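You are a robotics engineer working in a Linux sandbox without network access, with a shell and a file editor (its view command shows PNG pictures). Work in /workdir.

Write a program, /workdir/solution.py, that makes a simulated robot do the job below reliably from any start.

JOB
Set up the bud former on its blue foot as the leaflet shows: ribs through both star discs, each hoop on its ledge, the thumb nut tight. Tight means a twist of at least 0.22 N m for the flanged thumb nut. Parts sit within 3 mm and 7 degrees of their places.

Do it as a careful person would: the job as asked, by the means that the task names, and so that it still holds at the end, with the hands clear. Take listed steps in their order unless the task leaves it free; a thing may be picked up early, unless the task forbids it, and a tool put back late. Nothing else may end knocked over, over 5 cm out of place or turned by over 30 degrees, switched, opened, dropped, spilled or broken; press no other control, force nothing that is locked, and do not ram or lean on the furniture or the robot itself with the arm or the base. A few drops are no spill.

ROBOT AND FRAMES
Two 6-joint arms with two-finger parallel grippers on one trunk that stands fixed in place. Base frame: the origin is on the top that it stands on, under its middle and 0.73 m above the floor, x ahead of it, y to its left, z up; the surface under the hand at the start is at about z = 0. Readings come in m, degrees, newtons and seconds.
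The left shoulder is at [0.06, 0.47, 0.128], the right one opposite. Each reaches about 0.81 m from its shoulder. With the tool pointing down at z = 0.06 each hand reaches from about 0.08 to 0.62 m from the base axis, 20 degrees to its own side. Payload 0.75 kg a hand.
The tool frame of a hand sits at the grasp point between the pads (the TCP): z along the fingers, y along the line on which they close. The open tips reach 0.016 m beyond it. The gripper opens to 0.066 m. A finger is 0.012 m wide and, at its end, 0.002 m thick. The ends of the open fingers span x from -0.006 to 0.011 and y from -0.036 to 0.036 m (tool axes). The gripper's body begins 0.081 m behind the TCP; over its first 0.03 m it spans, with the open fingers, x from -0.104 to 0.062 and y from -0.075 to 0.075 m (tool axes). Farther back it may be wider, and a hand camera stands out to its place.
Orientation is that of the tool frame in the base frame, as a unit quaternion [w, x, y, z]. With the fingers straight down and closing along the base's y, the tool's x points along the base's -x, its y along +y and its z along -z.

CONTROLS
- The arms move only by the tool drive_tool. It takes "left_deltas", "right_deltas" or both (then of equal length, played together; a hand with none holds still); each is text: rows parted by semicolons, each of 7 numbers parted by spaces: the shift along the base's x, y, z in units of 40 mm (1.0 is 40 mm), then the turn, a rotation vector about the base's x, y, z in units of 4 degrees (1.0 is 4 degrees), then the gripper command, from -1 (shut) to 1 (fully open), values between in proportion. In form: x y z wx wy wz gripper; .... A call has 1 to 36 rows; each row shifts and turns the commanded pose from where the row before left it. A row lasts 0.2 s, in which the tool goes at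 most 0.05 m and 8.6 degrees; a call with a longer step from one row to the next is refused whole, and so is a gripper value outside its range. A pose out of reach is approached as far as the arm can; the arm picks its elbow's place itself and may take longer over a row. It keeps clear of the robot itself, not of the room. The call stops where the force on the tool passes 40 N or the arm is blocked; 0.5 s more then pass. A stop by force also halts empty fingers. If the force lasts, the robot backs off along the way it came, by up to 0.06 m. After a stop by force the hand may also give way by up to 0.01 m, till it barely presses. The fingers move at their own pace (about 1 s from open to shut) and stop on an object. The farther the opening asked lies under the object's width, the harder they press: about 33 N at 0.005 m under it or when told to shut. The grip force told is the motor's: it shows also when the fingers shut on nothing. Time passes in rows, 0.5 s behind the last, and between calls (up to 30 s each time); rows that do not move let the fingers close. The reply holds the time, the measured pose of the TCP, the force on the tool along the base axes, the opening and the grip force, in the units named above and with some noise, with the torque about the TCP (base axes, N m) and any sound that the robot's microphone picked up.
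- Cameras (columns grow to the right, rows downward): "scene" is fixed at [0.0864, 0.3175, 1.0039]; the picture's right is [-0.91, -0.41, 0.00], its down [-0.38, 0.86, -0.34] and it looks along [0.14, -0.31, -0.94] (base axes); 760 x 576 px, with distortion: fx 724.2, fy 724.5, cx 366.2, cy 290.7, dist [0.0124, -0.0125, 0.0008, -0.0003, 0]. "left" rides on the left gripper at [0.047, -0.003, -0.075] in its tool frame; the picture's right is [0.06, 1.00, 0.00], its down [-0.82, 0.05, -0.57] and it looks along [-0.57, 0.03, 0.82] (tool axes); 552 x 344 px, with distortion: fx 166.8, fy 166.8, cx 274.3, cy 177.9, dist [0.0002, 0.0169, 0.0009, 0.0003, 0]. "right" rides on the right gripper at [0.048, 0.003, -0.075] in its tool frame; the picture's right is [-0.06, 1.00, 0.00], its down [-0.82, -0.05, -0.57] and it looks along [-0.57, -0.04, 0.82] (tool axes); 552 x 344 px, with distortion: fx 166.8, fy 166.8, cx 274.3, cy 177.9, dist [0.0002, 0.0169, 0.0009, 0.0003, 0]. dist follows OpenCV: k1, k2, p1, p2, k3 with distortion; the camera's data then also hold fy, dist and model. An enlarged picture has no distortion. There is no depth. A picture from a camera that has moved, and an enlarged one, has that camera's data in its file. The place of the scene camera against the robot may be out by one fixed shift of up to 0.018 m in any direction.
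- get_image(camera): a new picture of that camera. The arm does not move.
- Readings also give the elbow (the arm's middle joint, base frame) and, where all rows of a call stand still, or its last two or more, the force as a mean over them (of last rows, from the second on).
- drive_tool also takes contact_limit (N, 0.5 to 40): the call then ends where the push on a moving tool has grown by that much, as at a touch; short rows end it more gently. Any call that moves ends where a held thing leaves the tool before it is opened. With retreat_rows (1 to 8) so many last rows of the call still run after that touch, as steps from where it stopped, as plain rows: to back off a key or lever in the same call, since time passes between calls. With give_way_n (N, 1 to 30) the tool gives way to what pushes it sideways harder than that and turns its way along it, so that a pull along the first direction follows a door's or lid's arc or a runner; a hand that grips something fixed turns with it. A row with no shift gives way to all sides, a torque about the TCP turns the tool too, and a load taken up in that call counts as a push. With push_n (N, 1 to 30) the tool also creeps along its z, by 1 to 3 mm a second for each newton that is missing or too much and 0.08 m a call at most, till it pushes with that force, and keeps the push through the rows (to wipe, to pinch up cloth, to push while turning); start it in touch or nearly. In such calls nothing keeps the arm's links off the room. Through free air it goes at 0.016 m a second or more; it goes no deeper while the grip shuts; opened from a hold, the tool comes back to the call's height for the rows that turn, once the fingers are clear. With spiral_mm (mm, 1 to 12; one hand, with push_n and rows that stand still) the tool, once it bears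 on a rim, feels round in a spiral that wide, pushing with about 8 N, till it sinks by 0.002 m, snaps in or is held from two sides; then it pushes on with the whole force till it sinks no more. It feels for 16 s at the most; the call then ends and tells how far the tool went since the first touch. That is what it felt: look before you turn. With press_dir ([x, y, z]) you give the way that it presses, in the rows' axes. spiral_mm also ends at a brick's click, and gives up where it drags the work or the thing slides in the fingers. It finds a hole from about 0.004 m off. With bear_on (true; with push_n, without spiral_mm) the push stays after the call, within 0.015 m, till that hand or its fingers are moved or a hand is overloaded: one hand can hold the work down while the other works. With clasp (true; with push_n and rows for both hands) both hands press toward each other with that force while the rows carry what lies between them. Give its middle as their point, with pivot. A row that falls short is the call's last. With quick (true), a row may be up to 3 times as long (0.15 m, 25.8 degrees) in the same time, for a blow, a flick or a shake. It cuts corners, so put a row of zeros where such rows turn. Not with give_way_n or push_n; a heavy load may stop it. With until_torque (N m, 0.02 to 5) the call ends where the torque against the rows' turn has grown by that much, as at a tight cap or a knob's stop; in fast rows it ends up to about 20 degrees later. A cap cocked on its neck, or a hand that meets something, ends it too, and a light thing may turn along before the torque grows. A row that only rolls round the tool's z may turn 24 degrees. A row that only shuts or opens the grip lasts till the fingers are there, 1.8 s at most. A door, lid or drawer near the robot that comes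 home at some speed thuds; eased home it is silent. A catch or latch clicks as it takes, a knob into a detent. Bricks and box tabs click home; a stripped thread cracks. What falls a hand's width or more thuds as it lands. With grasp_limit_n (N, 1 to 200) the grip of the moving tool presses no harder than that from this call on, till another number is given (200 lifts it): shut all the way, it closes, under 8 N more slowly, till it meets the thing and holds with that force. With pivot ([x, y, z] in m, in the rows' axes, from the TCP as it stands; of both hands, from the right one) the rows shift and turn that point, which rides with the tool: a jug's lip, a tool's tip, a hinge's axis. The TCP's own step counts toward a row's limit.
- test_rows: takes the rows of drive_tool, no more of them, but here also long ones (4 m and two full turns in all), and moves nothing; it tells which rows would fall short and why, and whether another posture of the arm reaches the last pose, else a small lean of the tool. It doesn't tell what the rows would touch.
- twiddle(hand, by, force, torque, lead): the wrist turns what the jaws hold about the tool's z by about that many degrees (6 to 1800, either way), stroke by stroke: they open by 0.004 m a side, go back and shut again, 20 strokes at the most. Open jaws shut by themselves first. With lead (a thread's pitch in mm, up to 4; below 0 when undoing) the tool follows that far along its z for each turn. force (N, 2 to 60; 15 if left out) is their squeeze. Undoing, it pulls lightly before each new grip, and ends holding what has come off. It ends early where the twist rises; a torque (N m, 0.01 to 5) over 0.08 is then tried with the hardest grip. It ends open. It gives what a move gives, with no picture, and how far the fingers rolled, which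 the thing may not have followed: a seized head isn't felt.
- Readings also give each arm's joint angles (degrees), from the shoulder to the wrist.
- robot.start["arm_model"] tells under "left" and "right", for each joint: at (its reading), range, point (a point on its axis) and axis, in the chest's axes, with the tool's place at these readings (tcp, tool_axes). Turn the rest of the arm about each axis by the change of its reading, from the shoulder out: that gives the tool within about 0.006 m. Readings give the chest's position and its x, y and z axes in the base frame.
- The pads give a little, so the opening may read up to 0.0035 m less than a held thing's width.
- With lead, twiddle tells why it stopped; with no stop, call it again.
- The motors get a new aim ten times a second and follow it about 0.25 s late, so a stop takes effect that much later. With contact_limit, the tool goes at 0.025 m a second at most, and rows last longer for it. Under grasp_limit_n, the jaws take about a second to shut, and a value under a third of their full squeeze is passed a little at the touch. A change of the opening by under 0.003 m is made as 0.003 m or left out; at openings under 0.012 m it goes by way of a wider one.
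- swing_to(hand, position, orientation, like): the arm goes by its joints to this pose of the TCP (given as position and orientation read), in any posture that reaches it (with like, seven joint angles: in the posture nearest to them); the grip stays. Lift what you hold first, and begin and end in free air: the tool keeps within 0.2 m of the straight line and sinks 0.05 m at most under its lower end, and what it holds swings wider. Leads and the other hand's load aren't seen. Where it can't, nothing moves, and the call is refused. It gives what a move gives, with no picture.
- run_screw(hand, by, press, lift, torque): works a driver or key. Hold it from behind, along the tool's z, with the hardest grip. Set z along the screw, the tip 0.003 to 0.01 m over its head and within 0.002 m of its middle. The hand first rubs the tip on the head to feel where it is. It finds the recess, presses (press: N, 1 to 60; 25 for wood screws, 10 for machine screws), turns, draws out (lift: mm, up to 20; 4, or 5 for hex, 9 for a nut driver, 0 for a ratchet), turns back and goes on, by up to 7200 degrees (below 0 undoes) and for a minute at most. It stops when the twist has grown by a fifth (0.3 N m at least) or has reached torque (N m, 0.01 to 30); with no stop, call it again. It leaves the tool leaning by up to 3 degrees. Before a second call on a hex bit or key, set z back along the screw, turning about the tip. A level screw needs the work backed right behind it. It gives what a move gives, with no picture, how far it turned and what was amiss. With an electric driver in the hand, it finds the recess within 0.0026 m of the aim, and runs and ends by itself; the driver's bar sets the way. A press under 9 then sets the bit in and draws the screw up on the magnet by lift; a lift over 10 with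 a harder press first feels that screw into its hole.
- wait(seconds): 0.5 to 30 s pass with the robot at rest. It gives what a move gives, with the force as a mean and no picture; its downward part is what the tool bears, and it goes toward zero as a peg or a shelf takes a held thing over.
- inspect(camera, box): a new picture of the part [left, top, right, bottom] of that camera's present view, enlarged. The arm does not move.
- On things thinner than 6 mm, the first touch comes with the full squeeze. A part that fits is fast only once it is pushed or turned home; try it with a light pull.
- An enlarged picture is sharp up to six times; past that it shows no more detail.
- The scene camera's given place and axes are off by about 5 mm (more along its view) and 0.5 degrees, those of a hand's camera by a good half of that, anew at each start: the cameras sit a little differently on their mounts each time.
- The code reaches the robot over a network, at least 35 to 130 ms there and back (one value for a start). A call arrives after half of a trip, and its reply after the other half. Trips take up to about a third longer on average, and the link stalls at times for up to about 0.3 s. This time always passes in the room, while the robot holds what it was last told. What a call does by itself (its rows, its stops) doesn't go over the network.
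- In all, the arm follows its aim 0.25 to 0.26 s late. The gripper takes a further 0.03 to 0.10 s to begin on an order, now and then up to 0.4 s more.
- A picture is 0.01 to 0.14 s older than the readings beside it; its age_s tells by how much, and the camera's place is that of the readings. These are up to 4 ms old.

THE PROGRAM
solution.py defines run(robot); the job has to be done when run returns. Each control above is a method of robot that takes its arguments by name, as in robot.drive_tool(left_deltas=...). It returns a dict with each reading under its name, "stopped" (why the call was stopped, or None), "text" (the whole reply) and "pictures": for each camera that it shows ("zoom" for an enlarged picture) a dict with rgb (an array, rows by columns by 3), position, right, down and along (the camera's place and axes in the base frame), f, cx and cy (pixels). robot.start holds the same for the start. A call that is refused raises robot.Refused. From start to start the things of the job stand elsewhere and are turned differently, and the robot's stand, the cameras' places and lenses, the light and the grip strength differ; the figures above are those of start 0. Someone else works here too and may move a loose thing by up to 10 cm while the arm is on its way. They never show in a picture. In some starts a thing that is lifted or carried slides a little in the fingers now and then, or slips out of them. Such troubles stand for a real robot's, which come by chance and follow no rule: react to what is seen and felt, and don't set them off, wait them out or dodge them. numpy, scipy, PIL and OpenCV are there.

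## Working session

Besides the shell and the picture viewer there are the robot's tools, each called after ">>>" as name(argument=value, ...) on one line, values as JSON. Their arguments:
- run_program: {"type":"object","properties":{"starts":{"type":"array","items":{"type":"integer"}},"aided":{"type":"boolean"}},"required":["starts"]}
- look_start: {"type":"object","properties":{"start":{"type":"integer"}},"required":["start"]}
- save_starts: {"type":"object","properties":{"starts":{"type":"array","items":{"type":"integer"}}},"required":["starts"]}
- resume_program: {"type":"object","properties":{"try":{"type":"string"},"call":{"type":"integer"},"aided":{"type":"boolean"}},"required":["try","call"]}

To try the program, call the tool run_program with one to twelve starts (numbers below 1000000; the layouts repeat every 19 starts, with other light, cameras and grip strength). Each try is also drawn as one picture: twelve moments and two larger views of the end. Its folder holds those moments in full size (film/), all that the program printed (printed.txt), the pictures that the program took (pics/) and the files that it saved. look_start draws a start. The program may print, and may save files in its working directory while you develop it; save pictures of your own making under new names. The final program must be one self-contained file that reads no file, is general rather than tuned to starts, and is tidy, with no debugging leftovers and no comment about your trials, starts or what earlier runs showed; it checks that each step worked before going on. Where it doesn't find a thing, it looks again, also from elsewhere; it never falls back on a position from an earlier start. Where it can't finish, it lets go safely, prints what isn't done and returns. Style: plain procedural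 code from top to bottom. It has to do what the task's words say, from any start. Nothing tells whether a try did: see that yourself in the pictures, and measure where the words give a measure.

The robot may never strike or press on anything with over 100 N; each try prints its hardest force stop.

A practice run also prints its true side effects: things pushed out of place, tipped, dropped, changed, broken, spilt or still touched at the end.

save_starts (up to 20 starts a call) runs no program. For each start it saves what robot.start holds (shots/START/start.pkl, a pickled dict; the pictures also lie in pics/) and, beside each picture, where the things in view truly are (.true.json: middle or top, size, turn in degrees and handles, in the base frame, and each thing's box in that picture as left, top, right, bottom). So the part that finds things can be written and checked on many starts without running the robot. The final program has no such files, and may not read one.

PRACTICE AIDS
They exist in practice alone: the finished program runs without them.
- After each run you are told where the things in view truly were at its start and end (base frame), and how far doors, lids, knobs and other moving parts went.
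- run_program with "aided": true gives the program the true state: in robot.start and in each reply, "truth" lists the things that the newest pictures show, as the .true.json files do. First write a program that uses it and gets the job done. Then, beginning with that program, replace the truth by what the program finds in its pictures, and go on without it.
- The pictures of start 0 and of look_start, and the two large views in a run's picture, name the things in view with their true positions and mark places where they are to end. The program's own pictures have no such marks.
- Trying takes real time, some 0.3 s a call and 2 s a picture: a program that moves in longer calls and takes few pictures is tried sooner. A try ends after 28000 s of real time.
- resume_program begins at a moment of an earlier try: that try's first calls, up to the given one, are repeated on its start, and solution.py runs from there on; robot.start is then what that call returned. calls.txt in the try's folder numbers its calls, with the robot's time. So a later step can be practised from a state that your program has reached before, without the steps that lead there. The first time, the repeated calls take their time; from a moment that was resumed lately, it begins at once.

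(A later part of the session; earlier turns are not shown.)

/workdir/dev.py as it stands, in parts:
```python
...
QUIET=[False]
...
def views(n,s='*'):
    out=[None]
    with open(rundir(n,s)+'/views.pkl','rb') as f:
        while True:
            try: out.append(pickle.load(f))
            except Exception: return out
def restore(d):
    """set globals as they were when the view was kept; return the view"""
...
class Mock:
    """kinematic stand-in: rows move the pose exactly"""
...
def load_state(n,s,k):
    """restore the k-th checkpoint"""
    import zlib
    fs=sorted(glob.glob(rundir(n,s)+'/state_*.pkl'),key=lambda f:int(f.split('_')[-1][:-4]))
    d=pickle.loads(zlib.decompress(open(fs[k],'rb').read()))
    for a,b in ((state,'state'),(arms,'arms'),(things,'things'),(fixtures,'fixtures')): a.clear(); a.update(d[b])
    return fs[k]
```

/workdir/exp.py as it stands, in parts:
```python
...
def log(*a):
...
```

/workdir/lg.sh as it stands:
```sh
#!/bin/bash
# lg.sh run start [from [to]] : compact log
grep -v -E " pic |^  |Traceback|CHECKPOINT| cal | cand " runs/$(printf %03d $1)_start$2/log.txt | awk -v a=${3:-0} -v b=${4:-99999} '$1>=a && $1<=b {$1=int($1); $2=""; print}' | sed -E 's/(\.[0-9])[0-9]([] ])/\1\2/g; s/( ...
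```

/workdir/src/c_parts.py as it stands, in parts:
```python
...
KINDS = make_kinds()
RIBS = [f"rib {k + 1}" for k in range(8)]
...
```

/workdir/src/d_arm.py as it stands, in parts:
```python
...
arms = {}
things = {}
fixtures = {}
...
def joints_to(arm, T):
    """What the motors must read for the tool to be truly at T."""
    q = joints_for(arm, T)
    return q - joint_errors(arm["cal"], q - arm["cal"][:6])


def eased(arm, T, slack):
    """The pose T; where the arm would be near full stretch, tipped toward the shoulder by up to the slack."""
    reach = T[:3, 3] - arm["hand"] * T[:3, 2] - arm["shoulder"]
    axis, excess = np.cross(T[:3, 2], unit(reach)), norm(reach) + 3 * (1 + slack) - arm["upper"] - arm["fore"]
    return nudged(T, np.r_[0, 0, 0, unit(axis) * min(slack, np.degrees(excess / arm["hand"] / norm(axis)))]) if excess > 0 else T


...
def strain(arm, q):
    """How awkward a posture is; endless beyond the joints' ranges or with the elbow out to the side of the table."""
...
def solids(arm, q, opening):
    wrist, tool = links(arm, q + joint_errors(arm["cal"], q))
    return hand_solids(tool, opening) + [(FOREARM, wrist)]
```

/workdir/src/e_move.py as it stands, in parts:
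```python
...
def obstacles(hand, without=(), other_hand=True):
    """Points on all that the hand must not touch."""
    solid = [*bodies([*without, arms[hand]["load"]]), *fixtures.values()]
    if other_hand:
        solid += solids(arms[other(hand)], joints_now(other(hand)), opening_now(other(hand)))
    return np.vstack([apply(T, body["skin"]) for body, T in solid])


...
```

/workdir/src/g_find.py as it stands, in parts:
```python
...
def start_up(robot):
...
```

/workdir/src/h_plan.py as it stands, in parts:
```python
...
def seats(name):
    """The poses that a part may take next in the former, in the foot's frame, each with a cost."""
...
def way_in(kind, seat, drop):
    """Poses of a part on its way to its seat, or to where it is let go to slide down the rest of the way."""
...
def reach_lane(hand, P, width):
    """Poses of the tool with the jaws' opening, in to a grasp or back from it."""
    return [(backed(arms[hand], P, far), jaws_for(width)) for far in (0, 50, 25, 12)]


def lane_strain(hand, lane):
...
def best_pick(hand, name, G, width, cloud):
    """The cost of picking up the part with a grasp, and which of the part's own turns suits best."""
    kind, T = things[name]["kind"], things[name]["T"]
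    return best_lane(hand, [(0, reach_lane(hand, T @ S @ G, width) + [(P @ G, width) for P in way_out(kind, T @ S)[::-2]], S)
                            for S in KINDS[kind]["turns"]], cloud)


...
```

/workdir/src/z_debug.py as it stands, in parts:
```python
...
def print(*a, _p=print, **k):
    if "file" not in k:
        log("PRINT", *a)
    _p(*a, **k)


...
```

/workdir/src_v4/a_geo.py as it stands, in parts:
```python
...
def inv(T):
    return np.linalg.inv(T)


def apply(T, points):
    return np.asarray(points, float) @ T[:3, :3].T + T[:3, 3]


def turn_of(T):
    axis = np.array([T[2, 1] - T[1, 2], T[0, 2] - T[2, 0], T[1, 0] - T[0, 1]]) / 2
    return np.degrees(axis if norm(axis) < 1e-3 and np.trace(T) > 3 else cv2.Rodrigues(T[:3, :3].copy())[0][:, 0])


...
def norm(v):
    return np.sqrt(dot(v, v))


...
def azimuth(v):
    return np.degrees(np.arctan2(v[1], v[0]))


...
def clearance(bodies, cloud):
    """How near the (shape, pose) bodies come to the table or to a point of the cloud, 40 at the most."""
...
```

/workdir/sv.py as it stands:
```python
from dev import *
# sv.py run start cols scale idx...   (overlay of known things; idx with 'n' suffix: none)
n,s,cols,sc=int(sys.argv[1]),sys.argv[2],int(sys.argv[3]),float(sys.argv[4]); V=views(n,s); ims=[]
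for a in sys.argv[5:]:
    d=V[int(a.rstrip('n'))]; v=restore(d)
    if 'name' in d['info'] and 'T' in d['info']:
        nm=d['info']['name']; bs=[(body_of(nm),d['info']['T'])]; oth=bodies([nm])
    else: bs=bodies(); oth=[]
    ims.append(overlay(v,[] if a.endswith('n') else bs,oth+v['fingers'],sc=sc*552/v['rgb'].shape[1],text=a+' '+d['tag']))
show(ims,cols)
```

```bash
cd /workdir && ./lg.sh 28 121 330 1000 | grep -v -E " land | feed | foot " | head -120
```

```text
333 shut 52.6 32.0 [-0.3 -0.0 0.1 -0.0 0.1 -0.1]
333 square wide disc [0.9 0.3]
336 hold 0 0.9 [0.0 0.2 0.3 0.2 0.0 -0.5] 52.6
336 PLACE wide disc left drop 0 -89.84
347 hold 0 0.9 [-0.7 -2.5 -0.6 0.3 -0.3 0.1] 52.6
359 down [-0.3 -0.0 1.1 0.0 -0.1 -0.0]
361 down [-0.1 -0.5 1.2 -0.1 -0.1 -0.1]
364 down [-0.0 -0.3 -1.0 -0.0 -0.1 0.2]
367 down [-0.0 -1.2 0.0 0.0 -0.0 -0.0]
367 hold 0 0.9 [-0.1 0.0 0.0 -0.2 -0.2 -0.0] 52.6
373 SET wide disc 0.9 [-0.1 0.1 0.4 -0.1 -0.2 -0.0]
373 PLAN long sleeve 1.0 ('left', 24, 30, array([-1.83, 0. , 49.1]))
390 see long sleeve 0.9 [0.4 -1.9 -0.0 -0.6 -0.2 1.6]
394 see long sleeve 0.8 [-0.1 -0.0 0.2 -0.0 0.0 -0.3]
398 shut 22.7 31.8 [0.0 -0.3 0.5 -0.1 0.0 -0.2]
401 hold 0 0.8 [0.0 -0.1 0.0 0.0 0.0 0.1] 22.7
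401 PLACE long sleeve left drop 0 -89.92
413 hold 0 0.9 [2.5 -1.2 -0.7 0.1 0.1 -0.1] 22.7
428 down [0.3 -0.2 1.4 -0.0 -0.1 -0.0]
430 down [0.6 -0.5 0.2 -0.0 -0.1 -0.0]
432 down [0.4 -0.5 3.1 -0.0 -0.1 -0.0]
435 down [0.3 -0.9 -0.3 0.0 -0.1 -0.2]
435 hold 0 0.9 [-0.1 0.2 -0.1 0. -0.1 0.1] 22.7
441 SET long sleeve 0.9 [0.6 -0.0 -0.0 0.1 -0.0 -0.4]
441 PLAN narrow disc 0.8 ('left', np.float64(41.61235893242431), 20, array([-0. , -30.37, 15.6]))
450 see narrow disc 0.9 [0.3 0.3 1.1 -0.1 -0.1 0.9]
454 see narrow disc 0.9 [-0.4 0.1 -0.2 0.1 -0.0 0.0]
458 shut 16.5 32.2 [0.4 -0.0 0.2 0.1 -0.1 -0.0]
464 PRINT Mishap: the fingers missed the narrow disc
470 refoot 0.7 [0.6 -0.4 -0.6 0.1 0.1 -0.0]
490 square narrow disc [2.6 1.8]
490 PLAN narrow disc 1.0 ('left', np.float64(41.61235893242431), 20, array([-0. , -30.37, 15.6]))
498 see narrow disc 0.9 [-0.0 0.1 -1.0 -0.2 0.1 0.1]
501 see narrow disc 0.9 [-0.1 0.3 -0.2 0.1 0.0 -0.]
505 shut 16.8 31.6 [0.5 -0.5 1.3 0.0 -0.1 0.2]
512 PRINT Mishap: the fingers missed the narrow disc
518 refoot 0.7 [0.0 -0.2 -0.7 0.1 0.0 -0.1]
538 square narrow disc [2.6 1.7]
538 PLAN narrow disc 1.3 ('left', np.float64(41.61235893242431), 30, array([-23.1 , -23.1 , 15.6]))
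546 see narrow disc 0.9 [0.2 1.1 -0.5 0.1 0.2 0.1]
550 see narrow disc 0.9 [-0.2 0.4 -0.2 0.0 0.0 0.0]
562 shut 3.1 0.0 [-0.3 -0.3 -0.2 -0.1 0.2 0.2]
562 PRINT Mishap: the left hand was stopped: stopped in row 1 (left hand): the held thing left the tool; the commanded pose is now the measured one
575 refoot 0.7 [0.1 -0.0 -0.5 0.1 0.1 0.0]
575 PLAN narrow disc 2.0 ('left', np.float64(41.61235893242431), 40, array([-24.53, -24.53, 15.1]))
586 see narrow disc 0.9 [1.6 -7.9 -0.1 -0.0 0.0 2.2]
589 see narrow disc 0.9 [-0.5 -0.1 0.1 0.0 0.0 0.0]
593 shut 39.8 32.3 [0.3 0.2 -0.3 0.1 0.2 -0.1]
593 square narrow disc [0.3 0.8]
596 hold 0 0.9 [0.1 -1.6 -0.2 -1.0 0.2 -0.9] 39.8
596 PLACE narrow disc left drop 0 -89.75
604 hold 0 0.9 [0.0 -0.2 0.0 0.0 0.3 -0.1] 39.8
623 down [0.2 0.9 -16.2 1.3 0.4 0.0]
623 hold 0 0.2 [-0.1 0.4 -0.2 -0.0 -0.3 -0.1] 39.8
623 hold 6 0.2 [-1.0 0.4 -0.4 -0.2 -6.8 -0.7] 39.8
623 hold 39 0.9 [1.0 0.4 0.2 -0.8 -16.7 0.1] 39.8
630 SET narrow disc 0.9 [0.2 0.2 1. 0.1 0.1 -0.2]
630 PLAN rib 8 5.1 ('left', 6, 50, array([24.48, 0. , 133.0]))
637 see rib 8 0.9 [0.9 -4.2 -0.5 -0.0 0.2 -0.0]
641 see rib 8 0.9 [-0.5 0.9 0.5 -0.0 0.0 -0.0]
645 shut 5.0 31.6 [0.7 0.8 -0.2 0.2 0.1 0.2]
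648 hold 0 0.9 [-0.3 -1.5 -0.0 -1.1 0.5 0.1] 5.0
648 HANDOVER rib 8 left 31.7 [143.4 -77.1 197.2]
657 hold 0 0.9 [-0.4 0.3 0.0 0.3 -1.7 -0.0] 5.0
665 see rib 8 0.9 [-0.9 2.3 -0.8 0.0 0.0 -1.0]
669 see rib 8 0.9 [1.5 0.9 -0.2 0.2 -0.3 -1.1]
676 shut 4.8 32.2 [-0.0 -0.2 0.1 0.1 0. -0.2]
682 hold 0 0.9 [0.2 -0.6 -0.1 -0.7 0.0 0.1] 4.8
690 HANDOVER rib 8 right 5.2 [350.0 -31.5 252.3]
696 hold 0 0.9 [0.8 -0.2 -0.5 0.6 0.4 -0.1] 4.8
704 see rib 8 0.9 [-1.3 0.2 -1.8 -0.0 -0.1 -0.6]
707 see rib 8 0.9 [-0.3 -0.7 1.7 -0.0 -0.1 -0.2]
731 shut 5.3 31.7 [-1.0 0.2 0.3 -0.0 -0. -0.2]
737 hold 0 0.9 [0.4 -0.9 0.6 -0.7 -1.6 -0.2] 5.0
743 HANDOVER rib 8 left 31.7 [295.0 19.2 223.1]
749 hold 0 0.9 [0.1 -0.2 0.2 0.0 0. -0.2] 5.0
756 see rib 8 0.9 [1.9 0.9 2.7 0.4 -0.3 -0.2]
760 see rib 8 0.9 [0.1 0.3 1.0 0.5 -0.1 -0.1]
763 shut 4.8 32.0 [-0.6 -0.3 -0.1 -0.2 0.0 0.0]
769 hold 0 0.9 [0.2 -1.4 -0.7 -0.5 0.6 0.1] 4.8
776 HANDOVER rib 8 right 5.2 [308.3 83.8 172.1]
780 hold 0 0.9 [-0.3 -0.2 0.3 0.0 -0.1 0.0] 4.8
788 see rib 8 0.9 [-2.8 6.3 4.4 -0.3 0.2 0.2]
791 see rib 8 0.8 [0.3 -0.0 -0.4 -0.0 -0.0 -0.]
794 shut 5.0 31.5 [-1.1 -0.9 -0.1 0.1 0.2 -0.1]
800 hold 0 0.9 [-0.7 -1.1 0.5 -0.6 -2.6 -0.6] 5.0
807 PRINT Mishap: no hand can set the rib
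813 refoot 0.7 [0.0 -0.3 -0.2 0.1 0.0 -0.1]
813 HANDOVER rib 8 left 31.7 [241.9 -24.1 200.5]
825 hold 0 0.9 [-0.7 -0.4 0.5 -0.2 -0.7 -0.2] 5.0
833 see rib 8 0.9 [3.3 3.3 -0.1 0.1 -0.8 -1.0]
836 see rib 8 0.8 [0.0 -0.0 1.2 0.4 -0.0 -0.1]
840 shut 4.8 31.9 [-0.6 0.3 0.3 -0.0 -0.0 0.0]
846 hold 0 0.8 [-0.0 0.8 0.0 -0.2 -0.0 0.0] 4.8
853 HANDOVER rib 8 right 5.2 [138.2 -20.3 233.1]
858 hold 0 0.8 [0.6 -0.3 0.2 0.4 -2.4 -0.1] 4.8
866 see rib 8 0.8 [-3.1 2.3 1.1 -0.2 0.4 0.6]
870 see rib 8 0.8 [-0.5 0.1 -0.4 -0.1 -0.0 0.6]
877 shut 5.0 32.3 [-0.7 -0.3 0.6 0.1 0.0 -0.0]
883 hold 0 0.8 [0.5 -1.1 0.2 -0.5 -1.5 -0.4] 5.0
890 HANDOVER rib 8 left 30.9 [331.7 23.9 249.2]
897 hold 0 0.7 [-0.9 -0.7 0.2 0.0 -1.7 -0.9] 5.0
897 hold 6 0.8 [-0.2 -0.8 0.3 -0.1 -5.9 -1.0] 5.0
910 see rib 8 0.9 [-3.6 5.7 3.7 0.6 0.1 1.6]
913 see rib 8 0.7 [-0.7 2.0 0.8 -0.0 0.0 0.8]
917 shut 5.0 31.8 [-1.4 -0.0 -0.2 -0.5 0.0 0.7]
923 hold 0 0.6 [0.3 -1.3 0.2 -1.3 1.6 0.4] 4.8
923 hold 6 0.7 [-0.5 -1.3 0.3 -1.2 4.3 0.2] 4.8
931 HANDOVER rib 8 right 5.3 [350.9 21.4 274.2]
944 hold 0 0.6 [-0.2 -0.1 0.1 0.2 -0.0 0.6] 4.8
944 hold 6 0.6 [-0.2 0.2 0.0 0.1 -1.1 -0.4] 4.8
953 see rib 8 0.9 [1.3 -0.9 -6.3 -0.3 0.6 -0.7]
957 see rib 8 0.9 [-0.0 -0.4 -0.5 0.1 0.0 0.8]
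961 shut 5.0 32.1 [-0.9 -0.6 0.5 -0. 0.0 -0.4]
967 hold 0 0.9 [0.1 -0.9 0. -0.4 1.0 -0.1] 5.0
973 PRINT Mishap: no hand can set the rib
979 refoot 0.8 [-0.0 -0.2 -0.7 0.2 0.0 -0.0]
979 HANDOVER rib 8 left 31.6 [324.3 69.0 204.4]
992 hold 0 0.9 [-0.1 -0.4 0.3 -0.1 0.4 -0.1] 5.0
```

```bash
cd /workdir && ./lg.sh 28 127 330 1200 | grep -E "PLAN|PLACE|HANDOVER|PRINT|SET|shut|TROUBLE|entered|hop|BIG" | head -70; cat > t43.py <<'E'
from dev import *
QUIET[0]=True
for s,t0 in ((121,648),(121,737),(127,None)):
    V=views(28,s)
    start_up(Mock(s%19)); load_state(28,s,3)
    if t0 is None:
        ts=[d['readings']['clock'] for d in V[1:] if d['arms']['left']['load'] in RIBS]; t0=ts[1]
    d=[d for d in V[1:] if d['readings']['clock']>t0+1][0]
    restore(d)
    h=[h for h in arms if arms[h]['load']][0]; arm=arms[h]; name=arm['load']
    print(s,d['readings']['clock'],h,name,'foot',things['foot']['T'][:3,3],'cal',arm['cal'])
    G=inv(arm['hold']); cloud=obstacles(h,(),False)
    print('G',G[:3,3],turn_of(G))
    for cost,seat in seats(name):
        way=[(eased(arm,T@G,0 if k else 4),6) for k,T in enumerate(way_in('rib',seat,0))]
        lane=reach_lane(h,way[-1][0],6)+way
        for T,g in lane:
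            q=joints_to(arm,T); print('  ',q,round(strain(arm,q),1),round(clearance(solids(arm,q,g),cloud),1))
E
python3 t43.py
```

```text
352 shut 22.8 24.4 [-0.0 1.0 0.5 0.4 -0.1 -0.0]
355 PLACE long sleeve right drop 0 89.54
387 SET long sleeve 0.9 [-0.3 0.3 -0.1 -0.4 0.1 -0.5]
387 PLAN narrow disc 0.7 ('left', np.float64(41.61235893242431), 20, array([-0. , -30.37, 15.6]))
416 shut 40.1 24.3 [0.1 0.3 0.4 -0.1 0.1 0.1]
419 PLACE narrow disc left drop 0 179.84
445 SET narrow disc 0.9 [-0.3 1.1 1.8 0.1 -0. -0.0]
445 PLAN rib 8 5.1 ('left', 6, 50, array([24.48, 0. , 133.0]))
460 shut 5.3 24.4 [-0.5 -0.1 0.5 -0.0 -0.1 0.1]
464 HANDOVER rib 8 left 32.1 [298.6 8.3 242.9]
486 shut 4.9 23.7 [-0.0 -0.3 0.1 -0.0 0.0 -0.0]
500 HANDOVER rib 8 right 5.4 [391.6 40.6 172.5]
518 shut 0.0 18.0 [-0.0 0.6 1.7 -0.2 -0.0 0.2]
524 PRINT Mishap: the fingers missed the rib 8
529 HANDOVER rib 8 right 5.3 [259.8 -66.7 212.6]
557 shut 5.3 23.8 [-0.7 0.1 1.4 -0.2 -0.0 0.1]
570 PLACE rib 8 left drop 0 -0.21
602 entered wide disc 0.0 -1 -0.2
610 entered wide disc 1.5 -1 0.35
619 entered wide disc -1.5 -1 2.63
629 entered wide disc 3.0 -1 0.84
638 entered wide disc -3.0 -1 0.77
640 TROUBLE the rib does not go into the wide disc
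640 PRINT Mishap: the rib does not go into the wide disc
648 HANDOVER rib 8 left 31.6 [246.5 79.4 164.2]
677 shut 5.3 23.8 [-0.8 -0.7 0.6 -0.1 -0.3 -0.0]
689 HANDOVER rib 8 right 5.2 [269.3 -80.2 222.4]
713 shut 5.3 24.1 [-1.0 0.3 1.7 -0.3 -0.0 0.1]
726 HANDOVER rib 8 left 32.0 [277.0 -43.9 191.1]
744 shut 4.9 23.8 [-0.8 -0.7 1.4 0.1 -0.0 0.0]
757 HANDOVER rib 8 right 5.3 [316.5 -35.7 219.9]
777 shut 5.3 24.5 [-0.7 -0.0 0.6 0.1 -0.0 -0.0]
790 PRINT Mishap: no hand can set the rib
978 PLAN rib 6 6.1 ('left', 6, 50, array([21.26, -0. , 129.2]))
1002 shut 4.9 24.1 [0.2 -0.0 1.2 0.0 -0.4 0.1]
1006 HANDOVER rib 6 left 31.7 [249.8 -77.8 142.2]
1030 shut 5.3 23.9 [-0.0 -0.0 0.7 -0.0 -0.0 0.2]
1044 HANDOVER rib 6 right 5.3 [239.3 -50.1 138.5]
1066 shut 0.0 18.9 [1.6 0.6 1.3 -0.0 -0.2 -0.0]
1072 PRINT Mishap: the fingers missed the rib 6
1080 HANDOVER rib 6 right 5.5 [212.8 112.1 189.5]
1108 shut 5.3 24.3 [-1.1 -0.0 0.7 -0.0 0.0 0.0]
1122 HANDOVER rib 6 left 32.0 [335.9 -53.3 221.5]
1141 shut 4.9 24.1 [-0.8 -0.9 0.8 -0.0 -0.2 0.0]
1155 HANDOVER rib 6 right 5.3 [338.9 61.6 178.9]
1173 shut 4.8 24.0 [-1.4 -0.3 0.8 -0.0 -0.1 0.1]
1186 HANDOVER rib 6 left 31.9 [183.7 46.7 184.8]
121 657.0 left rib 8 foot [320.94 -29.81  -0.37] cal [-0.14  0.35 -0.42  0.18 -0.13 -4.83 -0.54  1.5  -3.43 -0.1   0.02 -0.05 -0.06 -0.03 -0.26 -0.13]
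G [ 24.95   1.29 132.86] [  0.85 129.2   -1.3 ]
   [-74.97  45.39  57.66  52.27  69.51 -86.34] 0.4 4.7
   [-79.22  41.97  57.4   51.33  75.07 -85.97] 0.3 2.0
   [-77.08  43.55  57.76  51.78  72.21 -86.21] 0.3 2.5
   [-75.97  44.48  57.77  52.03  70.78 -86.29] 0.3 3.8
   [-69.58  47.77  47.7   45.51  70.74 -75.15] 0.4 10.0
   [-72.71  45.46  51.75  46.33  71.79 -78.75] 0.4 4.7
   [-74.97  44.49  55.33  51.35  71.5  -83.62] 0.4 1.2
   [-74.97  45.39  57.66  52.27  69.51 -86.34] 0.4 0.1
121 749.0 left rib 8 foot [320.94 -29.81  -0.37] cal [-0.14  0.35 -0.42  0.18 -0.13 -4.83 -0.54  1.5  -3.43 -0.1   0.02 -0.05 -0.06 -0.03 -0.26 -0.13]
G [ 25.07   1.07 133.18] [  0.43 131.71  -0.57]
   [-74.42  45.93  55.35  49.1   70.9  -83.69] 0.4 5.1
   [-78.49  42.68  54.51  48.32  76.6  -83.21] 0.4 2.6
   [-76.44  44.17  55.17  48.69  73.66 -83.51] 0.3 2.9
   [-75.38  45.06  55.32  48.9   72.2  -83.61] 0.3 4.2
   [-69.04  48.83  44.58  42.51  73.   -72.54] 0.5 12.3
   [-72.13  46.33  48.98  43.35  73.73 -76.24] 0.4 6.2
   [-74.42  45.15  52.84  48.29  73.06 -81.06] 0.4 1.6
   [-74.42  45.93  55.35  49.1   70.9  -83.69] 0.4 0.5
127 479.9 left rib 8 foot [312.54 -28.36  -0.36] cal [-0.11 -1.01  0.99 -0.56  0.08  0.87  1.46 -1.79 -5.6  -0.01  0.35 -0.01  0.15  0.13  0.4  -0.09]
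G [ 24.1    0.04 132.2 ] [  0.47 131.58  -0.99]
   [-75.5   46.26  55.57  50.76  70.32 -90.64] 0.4 5.8
   [-79.62  43.02  54.7   49.9   76.07 -90.13] 0.4 3.4
   [-77.54  44.51  55.37  50.31  73.1  -90.43] 0.4 3.8
   [-76.48  45.39  55.53  50.54  71.63 -90.55] 0.4 4.8
   [-70.07  48.81  45.39  44.16  72.05 -79.59] 0.5 10.8
   [-73.2   46.48  49.47  44.96  72.95 -83.21] 0.4 5.8
   [-75.5   45.43  53.12  49.93  72.45 -88.01] 0.4 2.4
   [-75.5   46.26  55.57  50.76  70.32 -90.64] 0.4 1.4
```

```bash
cd /workdir && cat > t44.py <<'E'
from dev import *
QUIET[0]=True
for s in (121,114,122,126):
    start_up(Mock(s%19)); load_state(28,s,4)
    name='rib 8'
    print(s,'foot',things['foot']['T'][:3,3],'leaflet',fixtures['leaflet'][1][:3,3],'rack',azimuth(things['rack']['T'][:3,0]),[n for n in things if things[n]['seat'] is not None])
    for h in arms:
        arm=arms[h]; cloud=obstacles(h,[name],False); out=[]
        for c,w,G in KINDS['rib']['grasps']:
            if w>10: continue
            for cost,seat in seats(name):
                way=[(eased(arm,T@G,0 if k else 4),6) for k,T in enumerate(way_in('rib',seat,0))]
                lane=reach_lane(h,way[-1][0],6)+way
                st=lane_strain(h,lane)
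                if st<np.inf:
                    cl=min(clearance(solids(arm,joints_to(arm,T),g),cloud) for T,g in lane)
                    if cl>-1:
                        p=apply(G,(2.5,0,8)); lean=np.degrees(np.arctan2(G[0,2],-G[2,2]))
                        out.append((c+st+4*np.exp(-cl/3),f"({p[0]:.0f},{p[2]:.0f}) L{lean:.0f} f{int(G[1,1]<0)} c{c:.1f} s{st:.1f} cl{cl:.1f} pick {best_pick(h,name,G,w,cloud)[0]:.1f}"))
        print(' ',h,len(out))
        for t,l in sorted(out)[:9]: print('     %.1f'%t,l)
E
python3 t44.py; for s in 114 122 126; do ./lg.sh 28 $s | grep -E "PLAN rib|PLACE rib|HANDOVER|PRINT" | head -5; done
```

```text
121 foot [320.94 -29.81  -0.37] leaflet [531.44 -50.09  -0.03] rack -81.22254569181747 ['short sleeve', 'long sleeve', 'wide disc', 'narrow disc']
  left 16
     4.7 (29,126) L50 f0 c2.0 s0.5 cl1.8 pick 0.4
     5.0 (29,126) L65 f0 c2.0 s0.5 cl1.5 pick 0.6
     5.1 (29,126) L65 f1 c2.0 s0.5 cl1.3 pick 0.6
     5.3 (29,126) L50 f1 c2.0 s0.5 cl1.1 pick 0.4
     5.5 (28,126) L40 f0 c2.1 s1.0 cl1.5 pick 0.3
     5.8 (28,126) L30 f0 c1.8 s2.6 cl3.2 pick 0.2
     5.8 (28,126) L40 f1 c2.1 s0.9 cl1.0 pick 0.3
     6.1 (33,113) L40 f0 c1.9 s0.9 cl0.6 pick 0.7
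     6.3 (33,113) L40 f1 c1.9 s0.8 cl0.3 pick 0.7
  right 31
     3.4 (28,126) L20 f0 c1.6 s0.6 cl3.5 pick inf
     3.5 (28,126) L30 f0 c1.8 s0.3 cl3.2 pick inf
     3.9 (28,126) L20 f1 c1.6 s0.6 cl2.5 pick inf
     4.5 (29,126) L50 f0 c2.0 s0.3 cl1.8 pick inf
     4.5 (28,126) L10 f0 c1.3 s2.7 cl6.0 pick inf
     4.6 (49,84) L0 f0 c0.6 s3.5 cl5.5 pick inf
     4.7 (28,126) L40 f0 c2.1 s0.2 cl1.5 pick inf
     4.7 (28,126) L30 f1 c1.8 s0.3 cl1.3 pick inf
     4.9 (29,126) L65 f0 c2.0 s0.4 cl1.5 pick inf
114 foot [326.63 -32.43   0.08] leaflet [539.27  57.27   1.15] rack -92.21210531226143 ['short sleeve', 'long sleeve', 'wide disc', 'narrow disc']
  left 13
     4.9 (29,126) L50 f0 c2.0 s0.6 cl1.8 pick 0.3
     5.0 (29,126) L65 f0 c2.0 s0.5 cl1.5 pick 0.5
     5.1 (29,126) L65 f1 c2.0 s0.5 cl1.3 pick 0.5
     5.4 (29,126) L50 f1 c2.0 s0.6 cl1.1 pick 0.3
     5.8 (28,126) L30 f0 c1.8 s2.6 cl3.2 pick 0.3
     5.9 (28,126) L40 f0 c2.1 s1.4 cl1.5 pick 0.3
     6.1 (28,126) L40 f1 c2.1 s1.2 cl1.0 pick 0.3
     6.4 (33,113) L40 f0 c1.9 s1.2 cl0.6 pick 0.7
     6.5 (33,113) L40 f1 c1.9 s1.0 cl0.3 pick 0.7
  right 31
     3.4 (28,126) L20 f0 c1.6 s0.6 cl3.5 pick inf
     3.5 (28,126) L30 f0 c1.8 s0.2 cl3.2 pick inf
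     3.9 (28,126) L20 f1 c1.6 s0.6 cl2.5 pick inf
     4.5 (29,126) L50 f0 c2.0 s0.3 cl1.8 pick inf
     4.5 (28,126) L10 f0 c1.3 s2.6 cl6.0 pick inf
     4.6 (28,126) L40 f0 c2.1 s0.2 cl1.5 pick inf
     4.7 (28,126) L30 f1 c1.8 s0.2 cl1.3 pick inf
     4.9 (29,126) L65 f0 c2.0 s0.4 cl1.5 pick inf
     5.0 (29,126) L65 f1 c2.0 s0.4 cl1.3 pick inf
122 foot [323.75 -30.36   0.35] leaflet [514.58  12.56   3.57] rack -89.77016039440517 ['short sleeve', 'long sleeve', 'wide disc', 'narrow disc']
  left 16
     4.7 (29,126) L50 f0 c2.0 s0.5 cl1.8 pick 0.4
     4.9 (29,126) L65 f0 c2.0 s0.5 cl1.5 pick 0.6
     5.1 (29,126) L65 f1 c2.0 s0.5 cl1.3 pick 0.6
     5.3 (29,126) L50 f1 c2.0 s0.5 cl1.1 pick 0.4
     5.5 (28,126) L40 f0 c2.1 s1.0 cl1.5 pick 0.3
     5.8 (28,126) L40 f1 c2.1 s0.9 cl1.0 pick 0.3
     5.9 (28,126) L30 f0 c1.8 s2.7 cl3.2 pick 0.2
     6.1 (33,113) L40 f0 c1.9 s0.9 cl0.6 pick 0.7
     6.3 (33,113) L40 f1 c1.9 s0.8 cl0.3 pick 0.7
  right 31
     3.5 (28,126) L30 f0 c1.8 s0.3 cl3.2 pick inf
     3.5 (28,126) L20 f0 c1.6 s0.7 cl3.5 pick inf
     4.0 (28,126) L20 f1 c1.6 s0.6 cl2.5 pick inf
     4.5 (29,126) L50 f0 c2.0 s0.2 cl1.8 pick inf
     4.5 (28,126) L10 f0 c1.3 s2.6 cl6.0 pick inf
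     4.7 (28,126) L40 f0 c2.1 s0.2 cl1.5 pick inf
     4.7 (28,126) L30 f1 c1.8 s0.3 cl1.3 pick inf
     4.9 (29,126) L65 f0 c2.0 s0.4 cl1.5 pick inf
     5.0 (29,126) L65 f1 c2.0 s0.4 cl1.3 pick inf
126 foot [320.19  70.68   1.2 ] leaflet [483.01  39.22   3.22] rack -89.00272534102103 ['short sleeve', 'long sleeve', 'wide disc', 'narrow disc']
  left 44
     2.0 (49,84) L0 f0 c0.6 s0.9 cl5.5 pick inf
     2.2 (28,126) L10 f0 c1.3 s0.4 cl6.0 pick 0.1
     2.4 (28,126) L0 f0 c1.1 s1.2 cl11.6 pick 0.2
     2.8 (28,126) L0 f1 c1.1 s1.1 cl5.3 pick 0.2
     3.0 (28,126) L20 f0 c1.6 s0.2 cl3.5 pick 0.1
     3.1 (28,126) L10 f1 c1.3 s0.4 cl3.2 pick 0.2
     3.3 (28,126) L30 f0 c1.8 s0.1 cl3.2 pick 0.2
     3.4 (49,84) L-10 f0 c0.3 s3.0 cl9.3 pick 1.7
     3.5 (28,126) L20 f1 c1.6 s0.2 cl2.5 pick 0.2
  right 6
     5.9 (29,126) L65 f0 c2.0 s1.4 cl1.5 pick inf
     5.9 (29,126) L65 f1 c2.0 s1.3 cl1.3 pick inf
     7.2 (29,126) L50 f0 c2.0 s3.0 cl1.8 pick inf
     7.8 (29,126) L50 f1 c2.0 s3.0 cl1.1 pick inf
     8.5 (29,126) L80 f0 c2.0 s1.0 cl-0.9 pick inf
     15.2 (33,113) L40 f1 c1.9 s9.7 cl0.3 pick inf
412 PLAN rib 8 5.1 ('left', 6, 50, array([24.48, 0. , 133.0]))
430 HANDOVER rib 8 left 31.5 [163.8 9.1 252.8]
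468 HANDOVER rib 8 right 5.6 [245.8 -157.6 183.4]
501 HANDOVER rib 8 left 31.5 [351.9 -17.4 261.6]
537 HANDOVER rib 8 right 5.2 [183.8 78.9 237.3]
421 PLAN rib 8 5.1 ('left', 6, 50, array([24.48, 0. , 133.0]))
439 PLACE rib 8 left drop 0 -0.15
486 PLAN rib 7 3.5 ('right', 6, 30, array([56.83, -0. , 76.1]))
513 PLACE rib 7 right drop 0 -46.45
558 PLAN rib 6 5.0 ('left', 6, 20, array([49.39, -0. , 92.3]))
416 PLAN rib 8 2.3 ('left', 6, 10, array([29.07, 0. , 134.3]))
433 PLACE rib 8 left drop 0 0.34
512 PLAN rib 7 2.2 ('left', 6, 20, array([49.39, -0. , 92.3]))
541 PLACE rib 7 left drop 0 46.69
612 PLAN rib 6 7.2 ('left', 6, 10, array([31.85, 0. , 133.4]))
```

```bash
cd /workdir && ./lg.sh 28 127 500 642 | grep -v " land " | head -70; grep -E " pic " runs/028_start127/log.txt | awk '$1>500 && $1<645 {printf "%d:%s:%s ", $1,$4,$5}'; grep -E " tips " runs/028_start127/log.txt | tail -7; grep " cal " runs/028_start127/log.txt | tail -1
```

```text
500 HANDOVER rib 8 right 5.4 [391.6 40.6 172.5]
504 hold 0 0.7 [-0.0 -0.2 0.3 0.0 -0.5 0.0] 4.9
504 hold 6 0.7 [-0.0 -0.2 0.3 0.0 -0.5 0.0] 4.9
511 see rib 8 0.9 [-3.8 17.3 -0.4 -0.0 0.0 -0.3]
514 see rib 8 0.9 [-0.6 3.4 -1.0 -0.0 -0.1 0.6]
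518 shut 0.0 18.0 [-0.0 0.6 1.7 -0.2 -0.0 0.2]
524 PRINT Mishap: the fingers missed the rib 8
529 refoot 0.7 [-0.0 0.4 0.5 0.0 -0.1 -0.2]
529 HANDOVER rib 8 right 5.3 [259.8 -66.7 212.6]
541 hold 0 0.6 [-0.1 -0.1 0.0 -0.2 -0.6 -0.3] 4.9
541 hold 6 0.6 [-0.1 -0.1 0.0 -0.2 -0.6 -0.3] 4.9
550 see rib 8 0.9 [0.8 3.7 -6.4 0.1 -0.1 -1.6]
553 see rib 8 0.8 [-1.5 2.9 -0.2 -0.2 0.3 0.5]
557 shut 5.3 23.8 [-0.7 0.1 1.4 -0.2 -0.0 0.1]
563 hold 0 0.7 [-0.6 -0.6 -0.0 0.7 -0.5 0.7] 5.3
563 hold 6 0.8 [-0.7 -0.6 -0.1 0.7 -2.6 0.8] 5.3
570 PLACE rib 8 left drop 0 -0.21
580 observer -158.4
586 foot 0.7 [0.4 -1.1 -1.6 -0.1 0.3 0.8]
586 foot 0.7 [0.0 -0. 0.6 -0.1 -0.2 -0.3]
586 hold 0 0.5 [-1.1 0.9 1.3 -1.4 -0.6 0.2] 5.3
586 hold 6 0.5 [-2.6 0.2 3.8 1.1 5.4 -1.5] 5.3
586 foot 0.7 [0.0 -0.0 0.6 -0.1 -0.2 -0.3]
586 hold 39 0.5 [-2.8 -0.2 3.7 0.7 5.4 -1.5] 5.3
602 foot 0.8 [0.3 0.9 0.6 0.0 -0.4 0.9]
602 hold 0 0.3 [-0.0 0.0 -0.4 -0.1 -0.3 0.3] 5.3
602 hold 6 0.6 [-0.7 -0.0 3.9 2.0 -1.9 -1.7] 5.3
602 entered wide disc 0.0 -1 -0.2
610 foot 0.6 [0.1 1.0 0.7 0.2 -0.4 0.6]
610 hold 0 0.8 [0.0 0.3 1.5 -0.6 -2.3 -0.0] 5.3
610 entered wide disc 1.5 -1 0.35
619 foot 0.8 [-0.2 1.2 0.5 0.1 -0.3 -0.2]
619 hold 0 0.8 [-0.3 -0. 0.2 -0.6 -2.3 -0.3] 5.3
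619 entered wide disc -1.5 -1 2.63
629 foot 0.7 [0.5 0.3 0.8 -0.0 -0.6 1.2]
629 hold 0 0.8 [0.9 0.0 1.4 -1.3 -2.3 -0.5] 5.3
629 entered wide disc 3.0 -1 0.84
638 foot 0.6 [0.2 0.8 0.7 0.1 -0.3 0.8]
638 hold 0 0.7 [0.6 0.0 -0.0 -1.1 -2.5 -1.2] 5.3
638 hold 6 0.8 [0.6 0.0 -0.1 -1.1 -2.5 -1.2] 5.3
638 entered wide disc -3.0 -1 0.77
640 TROUBLE the rib does not go into the wide disc
640 PRINT Mishap: the rib does not go into the wide disc
504:67:sight 504:68:sight 511:69:sight 514:70:sight 524:71:mishap 541:72:sight 541:73:sight 550:74:sight 553:75:sight 563:76:sight 563:77:sight 586:78:foot 586:79:foot 586:80:sight 586:81:sight 586:82:foot 586:83:sight 586:84:sight 602:85:foot 602:86:sight 602:87:sight 610:88:foot 610:89:sight 619:90:foot 619:91:sight 629:92:foot 629:93:sight 638:94:foot 638:95:sight 638:96:sight 640:97:mishap   90.0  124 tips 0.94 [-0.32  1.6   5.59]
  96.3  133 tips 0.88 [0.36 0.25 0.61]
 101.5  141 tips 0.93 [ 0.93 -0.11 -0.12]
 106.2  148 tips 0.9 [ 1.04 -0.3   0.  ]
 110.8  156 tips 0.93 [ 0.95 -0.43  0.14]
 116.8  165 tips 0.89 [ 0.88 -0.77  0.28]
 122.0  171 tips 0.88 [ 0.54 -1.04 -0.21]
 122.0  173 cal left 14 [312.76 -27.96  -0.2 ] [-0.05 -0.03 -0.48 -0.07 -0.14  0.11] [-0.11 -1.01  0.99 -0.56  0.08  0.87  1.46 -1.79 -5.6  -0.01  0.35 -0.01  0.15  0.13  0.4  -0.09]
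```

```bash
cd /workdir && python3 sv.py 28 127 3 0.8 67 69 70 76 79 80 83 85 87
```

```text
(no output)
```

View /workdir/v/a.png

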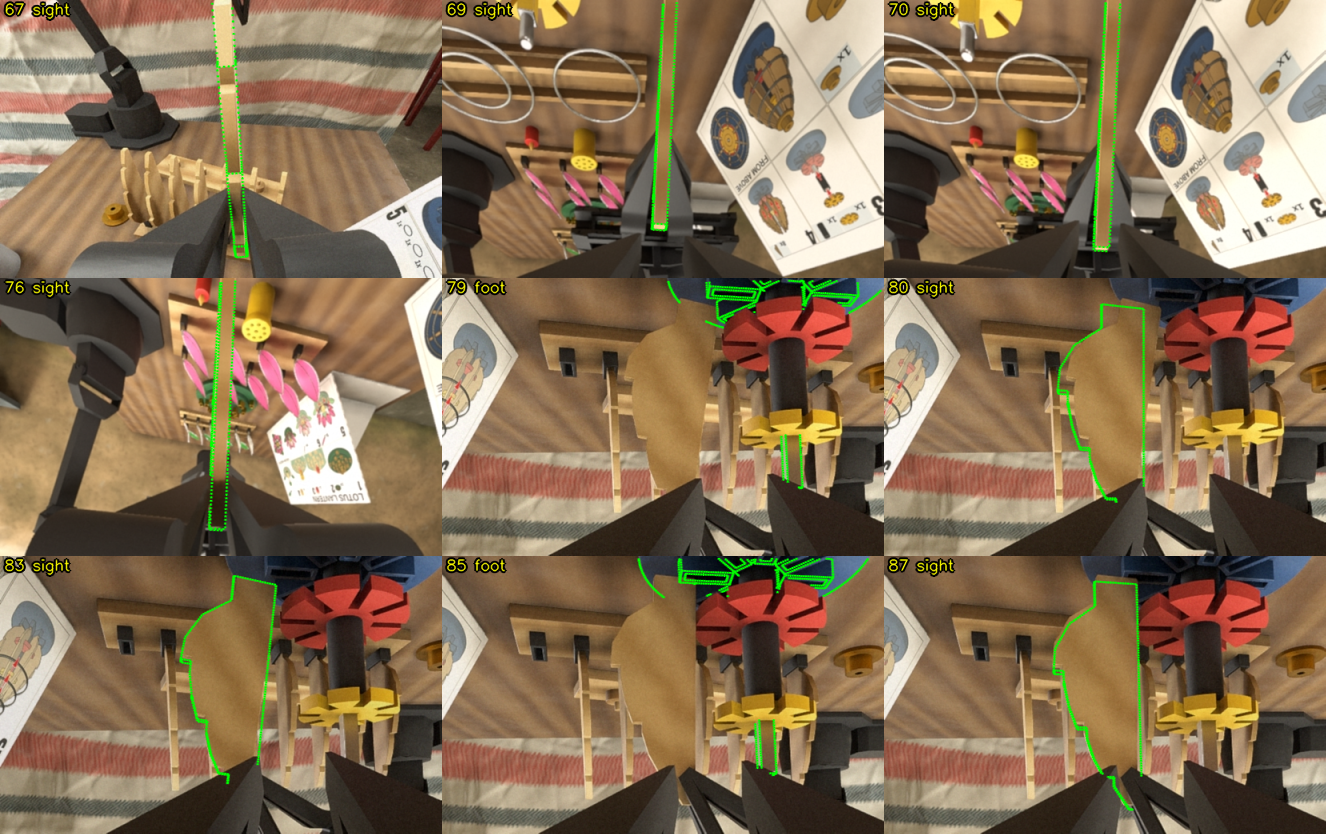

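```bash
cd /workdir && cat > t45.py <<'E'
import glob,re,numpy as np
np.set_printoptions(precision=1,suppress=True,linewidth=200)
for f in sorted(glob.glob('runs/02[4-8]_*/log.txt')):
    L=[l for l in open(f) if ' pic ' not in l]
    i=0
    while i<len(L):
        if ('PLAN rib' in L[i]) or 'HANDOVER rib' in L[i]:
            j=i+1; sees=[]; hold=None; pl=False; tag='H' if 'HANDOVER' in L[i] else 'P'
            while j<len(L) and not any(k in L[j] for k in('PLAN','HANDOVER','PRINT')):
                v=re.findall(r'\[([^\]]*)\]',L[j])
                if ' see ' in L[j]: sees.append(np.array(v[0].split(),float)[:3])
                if 'observer' in L[j]: pl=True
                if pl and ' hold ' in L[j] and (hold is None or L[j].split()[0]==ht): hold=np.array(v[0].split(),float); ht=L[j].split()[0]; sh=L[j].split()[4]
                j+=1
            if hold is not None and sees and (tag=='H' or np.linalg.norm(hold[:3])>2.5): print(f[5:17],L[i].split()[0],tag,sees[0],sees[-1],'| hold',hold,sh)
            i=j
        else: i+=1
E
python3 t45.py | tail -50
```

```text
027_start0/l 436.1 P [ 0.6 -1.3 -7.8] [-0.5 -1.1  2.4] | hold [ 2.5 -1.2 -3.8  0.  -0.9 -0.7] 0.87
027_start0/l 1113.3 P [0.7 2.4 3.9] [ 0.   0.3 -0.5] | hold [ 4.  -1.3  3.3  1.1  0.3  0.3] 0.82
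027_start12/ 905.0 P [ 1.1 -0.3  1. ] [-0.4 -0.2 -0.1] | hold [ 0.5  0.6 -2.5  0.3 -1.1  0.5] 0.78
027_start13/ 598.2 P [ 0.  -1.5 -7.9] [-0.2 -1.2  0.9] | hold [ 2.7 -0.6 -3.7 -2.9  0.3  0.8] 0.55
027_start2/l 444.9 P [ 1.  -0.8 -1.4] [-0.3  0.4  0. ] | hold [-0.3 -0.5 -2.5 -0.3 -0.5 -0.6] 0.84
027_start8/l 430.7 P [ 1.2  0.3 -0.2] [-0.2 -0.8  0.1] | hold [ 3.8  0.5  1.9  0.2  2.1 -0.9] 0.84
027_start8/l 1010.9 H [ 1.6  3.6 -2.6] [-0.2  0.3  0.5] | hold [-2.2  0.6 -0.6  0.1  2.4 -0.7] 0.86
028_start114 759.3 P [ 0.1 -1.   0.8] [-0.5  0.2  0.5] | hold [ 3.8 -1.3  2.4 -2.7  3.4  0.9] 0.72
028_start122 558.6 P [ 0.6  0.2 -0.2] [ 0.1 -0.  -0.2] | hold [-3.   1.1  0.1  0.7 -0.9  0.2] 0.89
028_start122 722.8 P [ 0.7 -4.7  5. ] [-0.  -0.   0.4] | hold [-1.3 -0.8  4.6 -0.8  0.6 -1.2] 0.8
028_start122 970.5 P [-0.3  2.   0.4] [-0.2 -0.4 -0.2] | hold [ 4.7  0.9 -1.4 -0.4 -0.1 -0.6] 0.85
028_start126 512.0 P [ 0.6 -6.2  7.1] [-0.1  1.4  0.7] | hold [0.4 0.2 3.8 0.2 6.1 0.2] 0.68
028_start127 529.4 H [ 0.9  3.8 -6.4] [-1.5  3.  -0.3] | hold [-2.8 -0.2  3.8  0.8  5.5 -1.5] 0.57
```

```bash
cd /workdir && ./lg.sh 28 126 1300 2500 | sed -n '/PLAN nut/,$p' | grep -v -E " feed " | head -90
```

```text
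1349 PLAN nut 4.0 ('left', 29, 20, array([5.57, 1.49, 21.5]))
1356 see nut 0.8 [1.2 -0.5 1.2 -0.0 -0.1 -1.2]
1360 land [-0.6 0.4 -0.7] [-0.1 -0.0 0.1]
1360 see nut 0.8 [0.0 0.2 0.0 -0.2 -0.2 -4.2]
1363 land [-2.0 -0.3 0.3] [-0.1 -0.1 0.1]
1366 land [-0.4 -0.7 0.2] [-0.0 0.0 0.1]
1368 shut 28.9 33.4 [0.5 0.5 0.3 0.0 -0.0 -0.1]
1370 hold 0 0.9 [0.1 0.5 0.5 -0.0 -0.3 0.8] 28.9
1370 PLACE nut left drop 0 59.9
1379 hold 0 0.8 [1.4 -0.0 -0.0 -0.5 0.6 0.4] 28.5
1379 foot 0.6 [-0.8 0.2 -2.0 0.4 0.0 -0.2]
1382 land [-1.3 0.6 1.0] [0.2 -0.1 0.1]
1386 sway 1.2
1391 sway 2.0
1397 sway 2.8
1402 sway 3.6
1407 sway 4.4
1413 sway 5.2
1418 hold 0 0.9 [0.3 0.0 -0.9 0.2 -0.2 -0.4] 28.5
1425 foot 0.5 [0.5 -0.7 1.1 -0.2 0.0 0.5]
1425 SET nut 0.8 [-0.5 0.2 2.1 0.0 -0.2 0.7]
1429 foot 0.6 [-0.2 0.7 -0.3 0.0 -0.0 0.2]
1429 NUT 0.8 [-0.7 -0.8 164.8 -0.4 0.5 82.7]
1432 land [-0.9 0.8 -0.2] [0.0 0.0 0.1]
1455 foot 0.6 [-0.3 -0.3 -1.1 -0.0 0.1 -0.0]
1455 NUT 0.8 [-0.2 -0.8 165.7 -0.1 -0.0 62.8]
1458 land [-0.3 0.7 -0.0] [0.0 0.0 -0.0]
1480 foot 0.6 [0.1 0.1 0.5 -0.0 -0.1 -0.0]
1480 NUT 0.8 [-0.4 -0.8 164.2 -0.1 0.0 62.4]
1483 land [-0.8 0.7 -2.0] [0.0 0.0 0.1]
1506 foot 0.6 [-0.1 0.0 -0.0 -0.0 0.0 0.0]
1506 NUT 0.8 [-0.3 -0.8 163.1 -0.2 0.2 64.0]
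1509 land [-1.7 -0.2 1.1] [0.2 -0.0 0.1]
1532 foot 0.6 [-1.7 -0.4 -0.1 0.0 -0.0 -0.8]
1532 NUT 0.8 [-0.2 -0.8 162.4 -0.1 0.1 62.7]
1535 land [-0.5 0.9 0.3] [0.1 0.0 0.1]
1558 foot 0.6 [0.1 0.2 0.1 0.0 0.0 -0.3]
1558 NUT 0.8 [-0.3 -0.9 161.5 -0.1 0.0 62.3]
1561 land [0.1 -0.7 -1.0] [0.0 0.0 0.0]
1586 foot 0.6 [-0.0 -0.3 -0.6 0.0 -0.0 0.0]
1586 NUT 0.8 [-0.3 -0.7 161.3 -0.0 -0.2 63.3]
1589 land [-0.2 -1.0 0.4] [-0.0 -0.0 0.0]
1612 foot 0.6 [0.0 0.3 0.5 -0.0 0.0 -0.0]
1612 NUT 0.8 [-0.2 -0.7 159.9 -0.0 -0.2 65.6]
1615 land [-1.1 -1.8 0.9] [0.1 0. -0.0]
1638 foot 0.6 [-0.5 0.0 1.0 0.0 -0.1 -0.3]
1638 NUT 0.8 [-0.4 -1.0 157.8 -0.1 0.0 63.8]
1641 land [-0.5 -0.7 -0.1] [0.0 0.0 0.1]
1666 STOP the left hand was stopped: stopped in row 27 (left hand): the held thing left the tool; the commanded pose is now the measured one 157.8 -0.01
1666 PRINT Mishap: the left hand was stopped: stopped in row 27 (left hand): the held thing left the tool; the commanded pose is now the measured one
1679 refoot 0.7 [-3.3 -3.4 1.0 0.1 -0.0 -4.3]
1688 foot 0.5 [-0.4 0.7 -0.1 0.1 0.1 -0.1]
1688 NUT 0.8 [-0.6 -0.9 156. -0.3 -0.5 77.6]
1692 land [0.4 0.4 -3.4] [-0.0 -0.2 -0.3]
1696 land [1.4 -0.9 0.5] [0.1 -0.0 0.0]
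1702 STOP the left hand was stopped: stopped in row 16 (left hand): the torque grew by the amount asked; the commanded pose is now the measured one 156.0 0.11
1706 twists [0. 0. 0.2 0.3 0.4 0.4]
1720 foot 0.5 [1.4 0.3 -2.0 -0.1 -0.0 0.1]
1720 NUT 0.8 [-1.8 -1.3 158.3 -0.0 -0.0 69.0]
1723 land [-1.0 -0.4 3.6] [0.2 0.4 0.0]
1727 land [0.0 -0.0 1.1] [-0.0 0.2 -0.3]
1735 STOP the left hand was stopped: stopped in row 32 (left hand): the held thing left the tool; the commanded pose is now the measured one 158.3 0.02
1735 PRINT Mishap: the left hand was stopped: stopped in row 32 (left hand): the held thing left the tool; the commanded pose is now the measured one
1747 refoot 0.7 [12.5 5.8 1.1 0.0 -0. -13.2]
1756 foot 0.6 [-0.8 0.5 -0.8 -0.0 0.2 0.4]
1756 NUT 0.8 [-0.0 -0.5 157.3 0.1 -0.3 68.2]
1760 land [1.3 0.6 0.1] [-0.1 -0.2 -0.]
1773 STOP the left hand was stopped: stopped in row 36 (left hand): the torque grew by the amount asked; the commanded pose is now the measured one 157.3 0.17
1775 twists [0. 0. 0.3 0.3]
1789 foot 0.5 [-0.7 -0.2 -3.4 0.0 -0.1 -0.1]
1789 NUT 0.8 [0.6 -0.2 160.3 0.0 -0.1 80.9]
1791 land [-0.0 -0.4 4.1] [-0.1 0.1 -0.4]
1796 land [-0.0 1.4 -2.2] [-0.0 0.2 -0.3]
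1803 STOP the left hand was stopped: stopped in row 19 (left hand): the held thing left the tool; the commanded pose is now the measured one 160.3 -0.02
1803 PRINT Mishap: the left hand was stopped: stopped in row 19 (left hand): the held thing left the tool; the commanded pose is now the measured one
1814 refoot 0.7 [19.4 0.7 0.9 0.1 0.0 -16.0]
1823 foot 0.6 [-1.0 0.6 -0.8 -0.1 0.1 0.1]
1823 NUT 0.8 [-0.0 -0.6 157.0 0.1 -0.3 82.9]
1826 land [-1.1 0.2 -0.8] [-0.3 0.0 0.0]
1837 STOP the left hand was stopped: stopped in row 33 (left hand): the torque grew by the amount asked; the commanded pose is now the measured one 157.0 0.1
1840 twists [0. 0. 0.3 0.4]
1853 foot 0.5 [0.2 0.5 1.5 0.2 -0.0 -0.4]
1853 NUT 0.8 [-0.3 -1.2 155.4 -0.1 -0.0 61.1]
1867 PRINT The bud former is set up and its nut is tight.
1867 END
```

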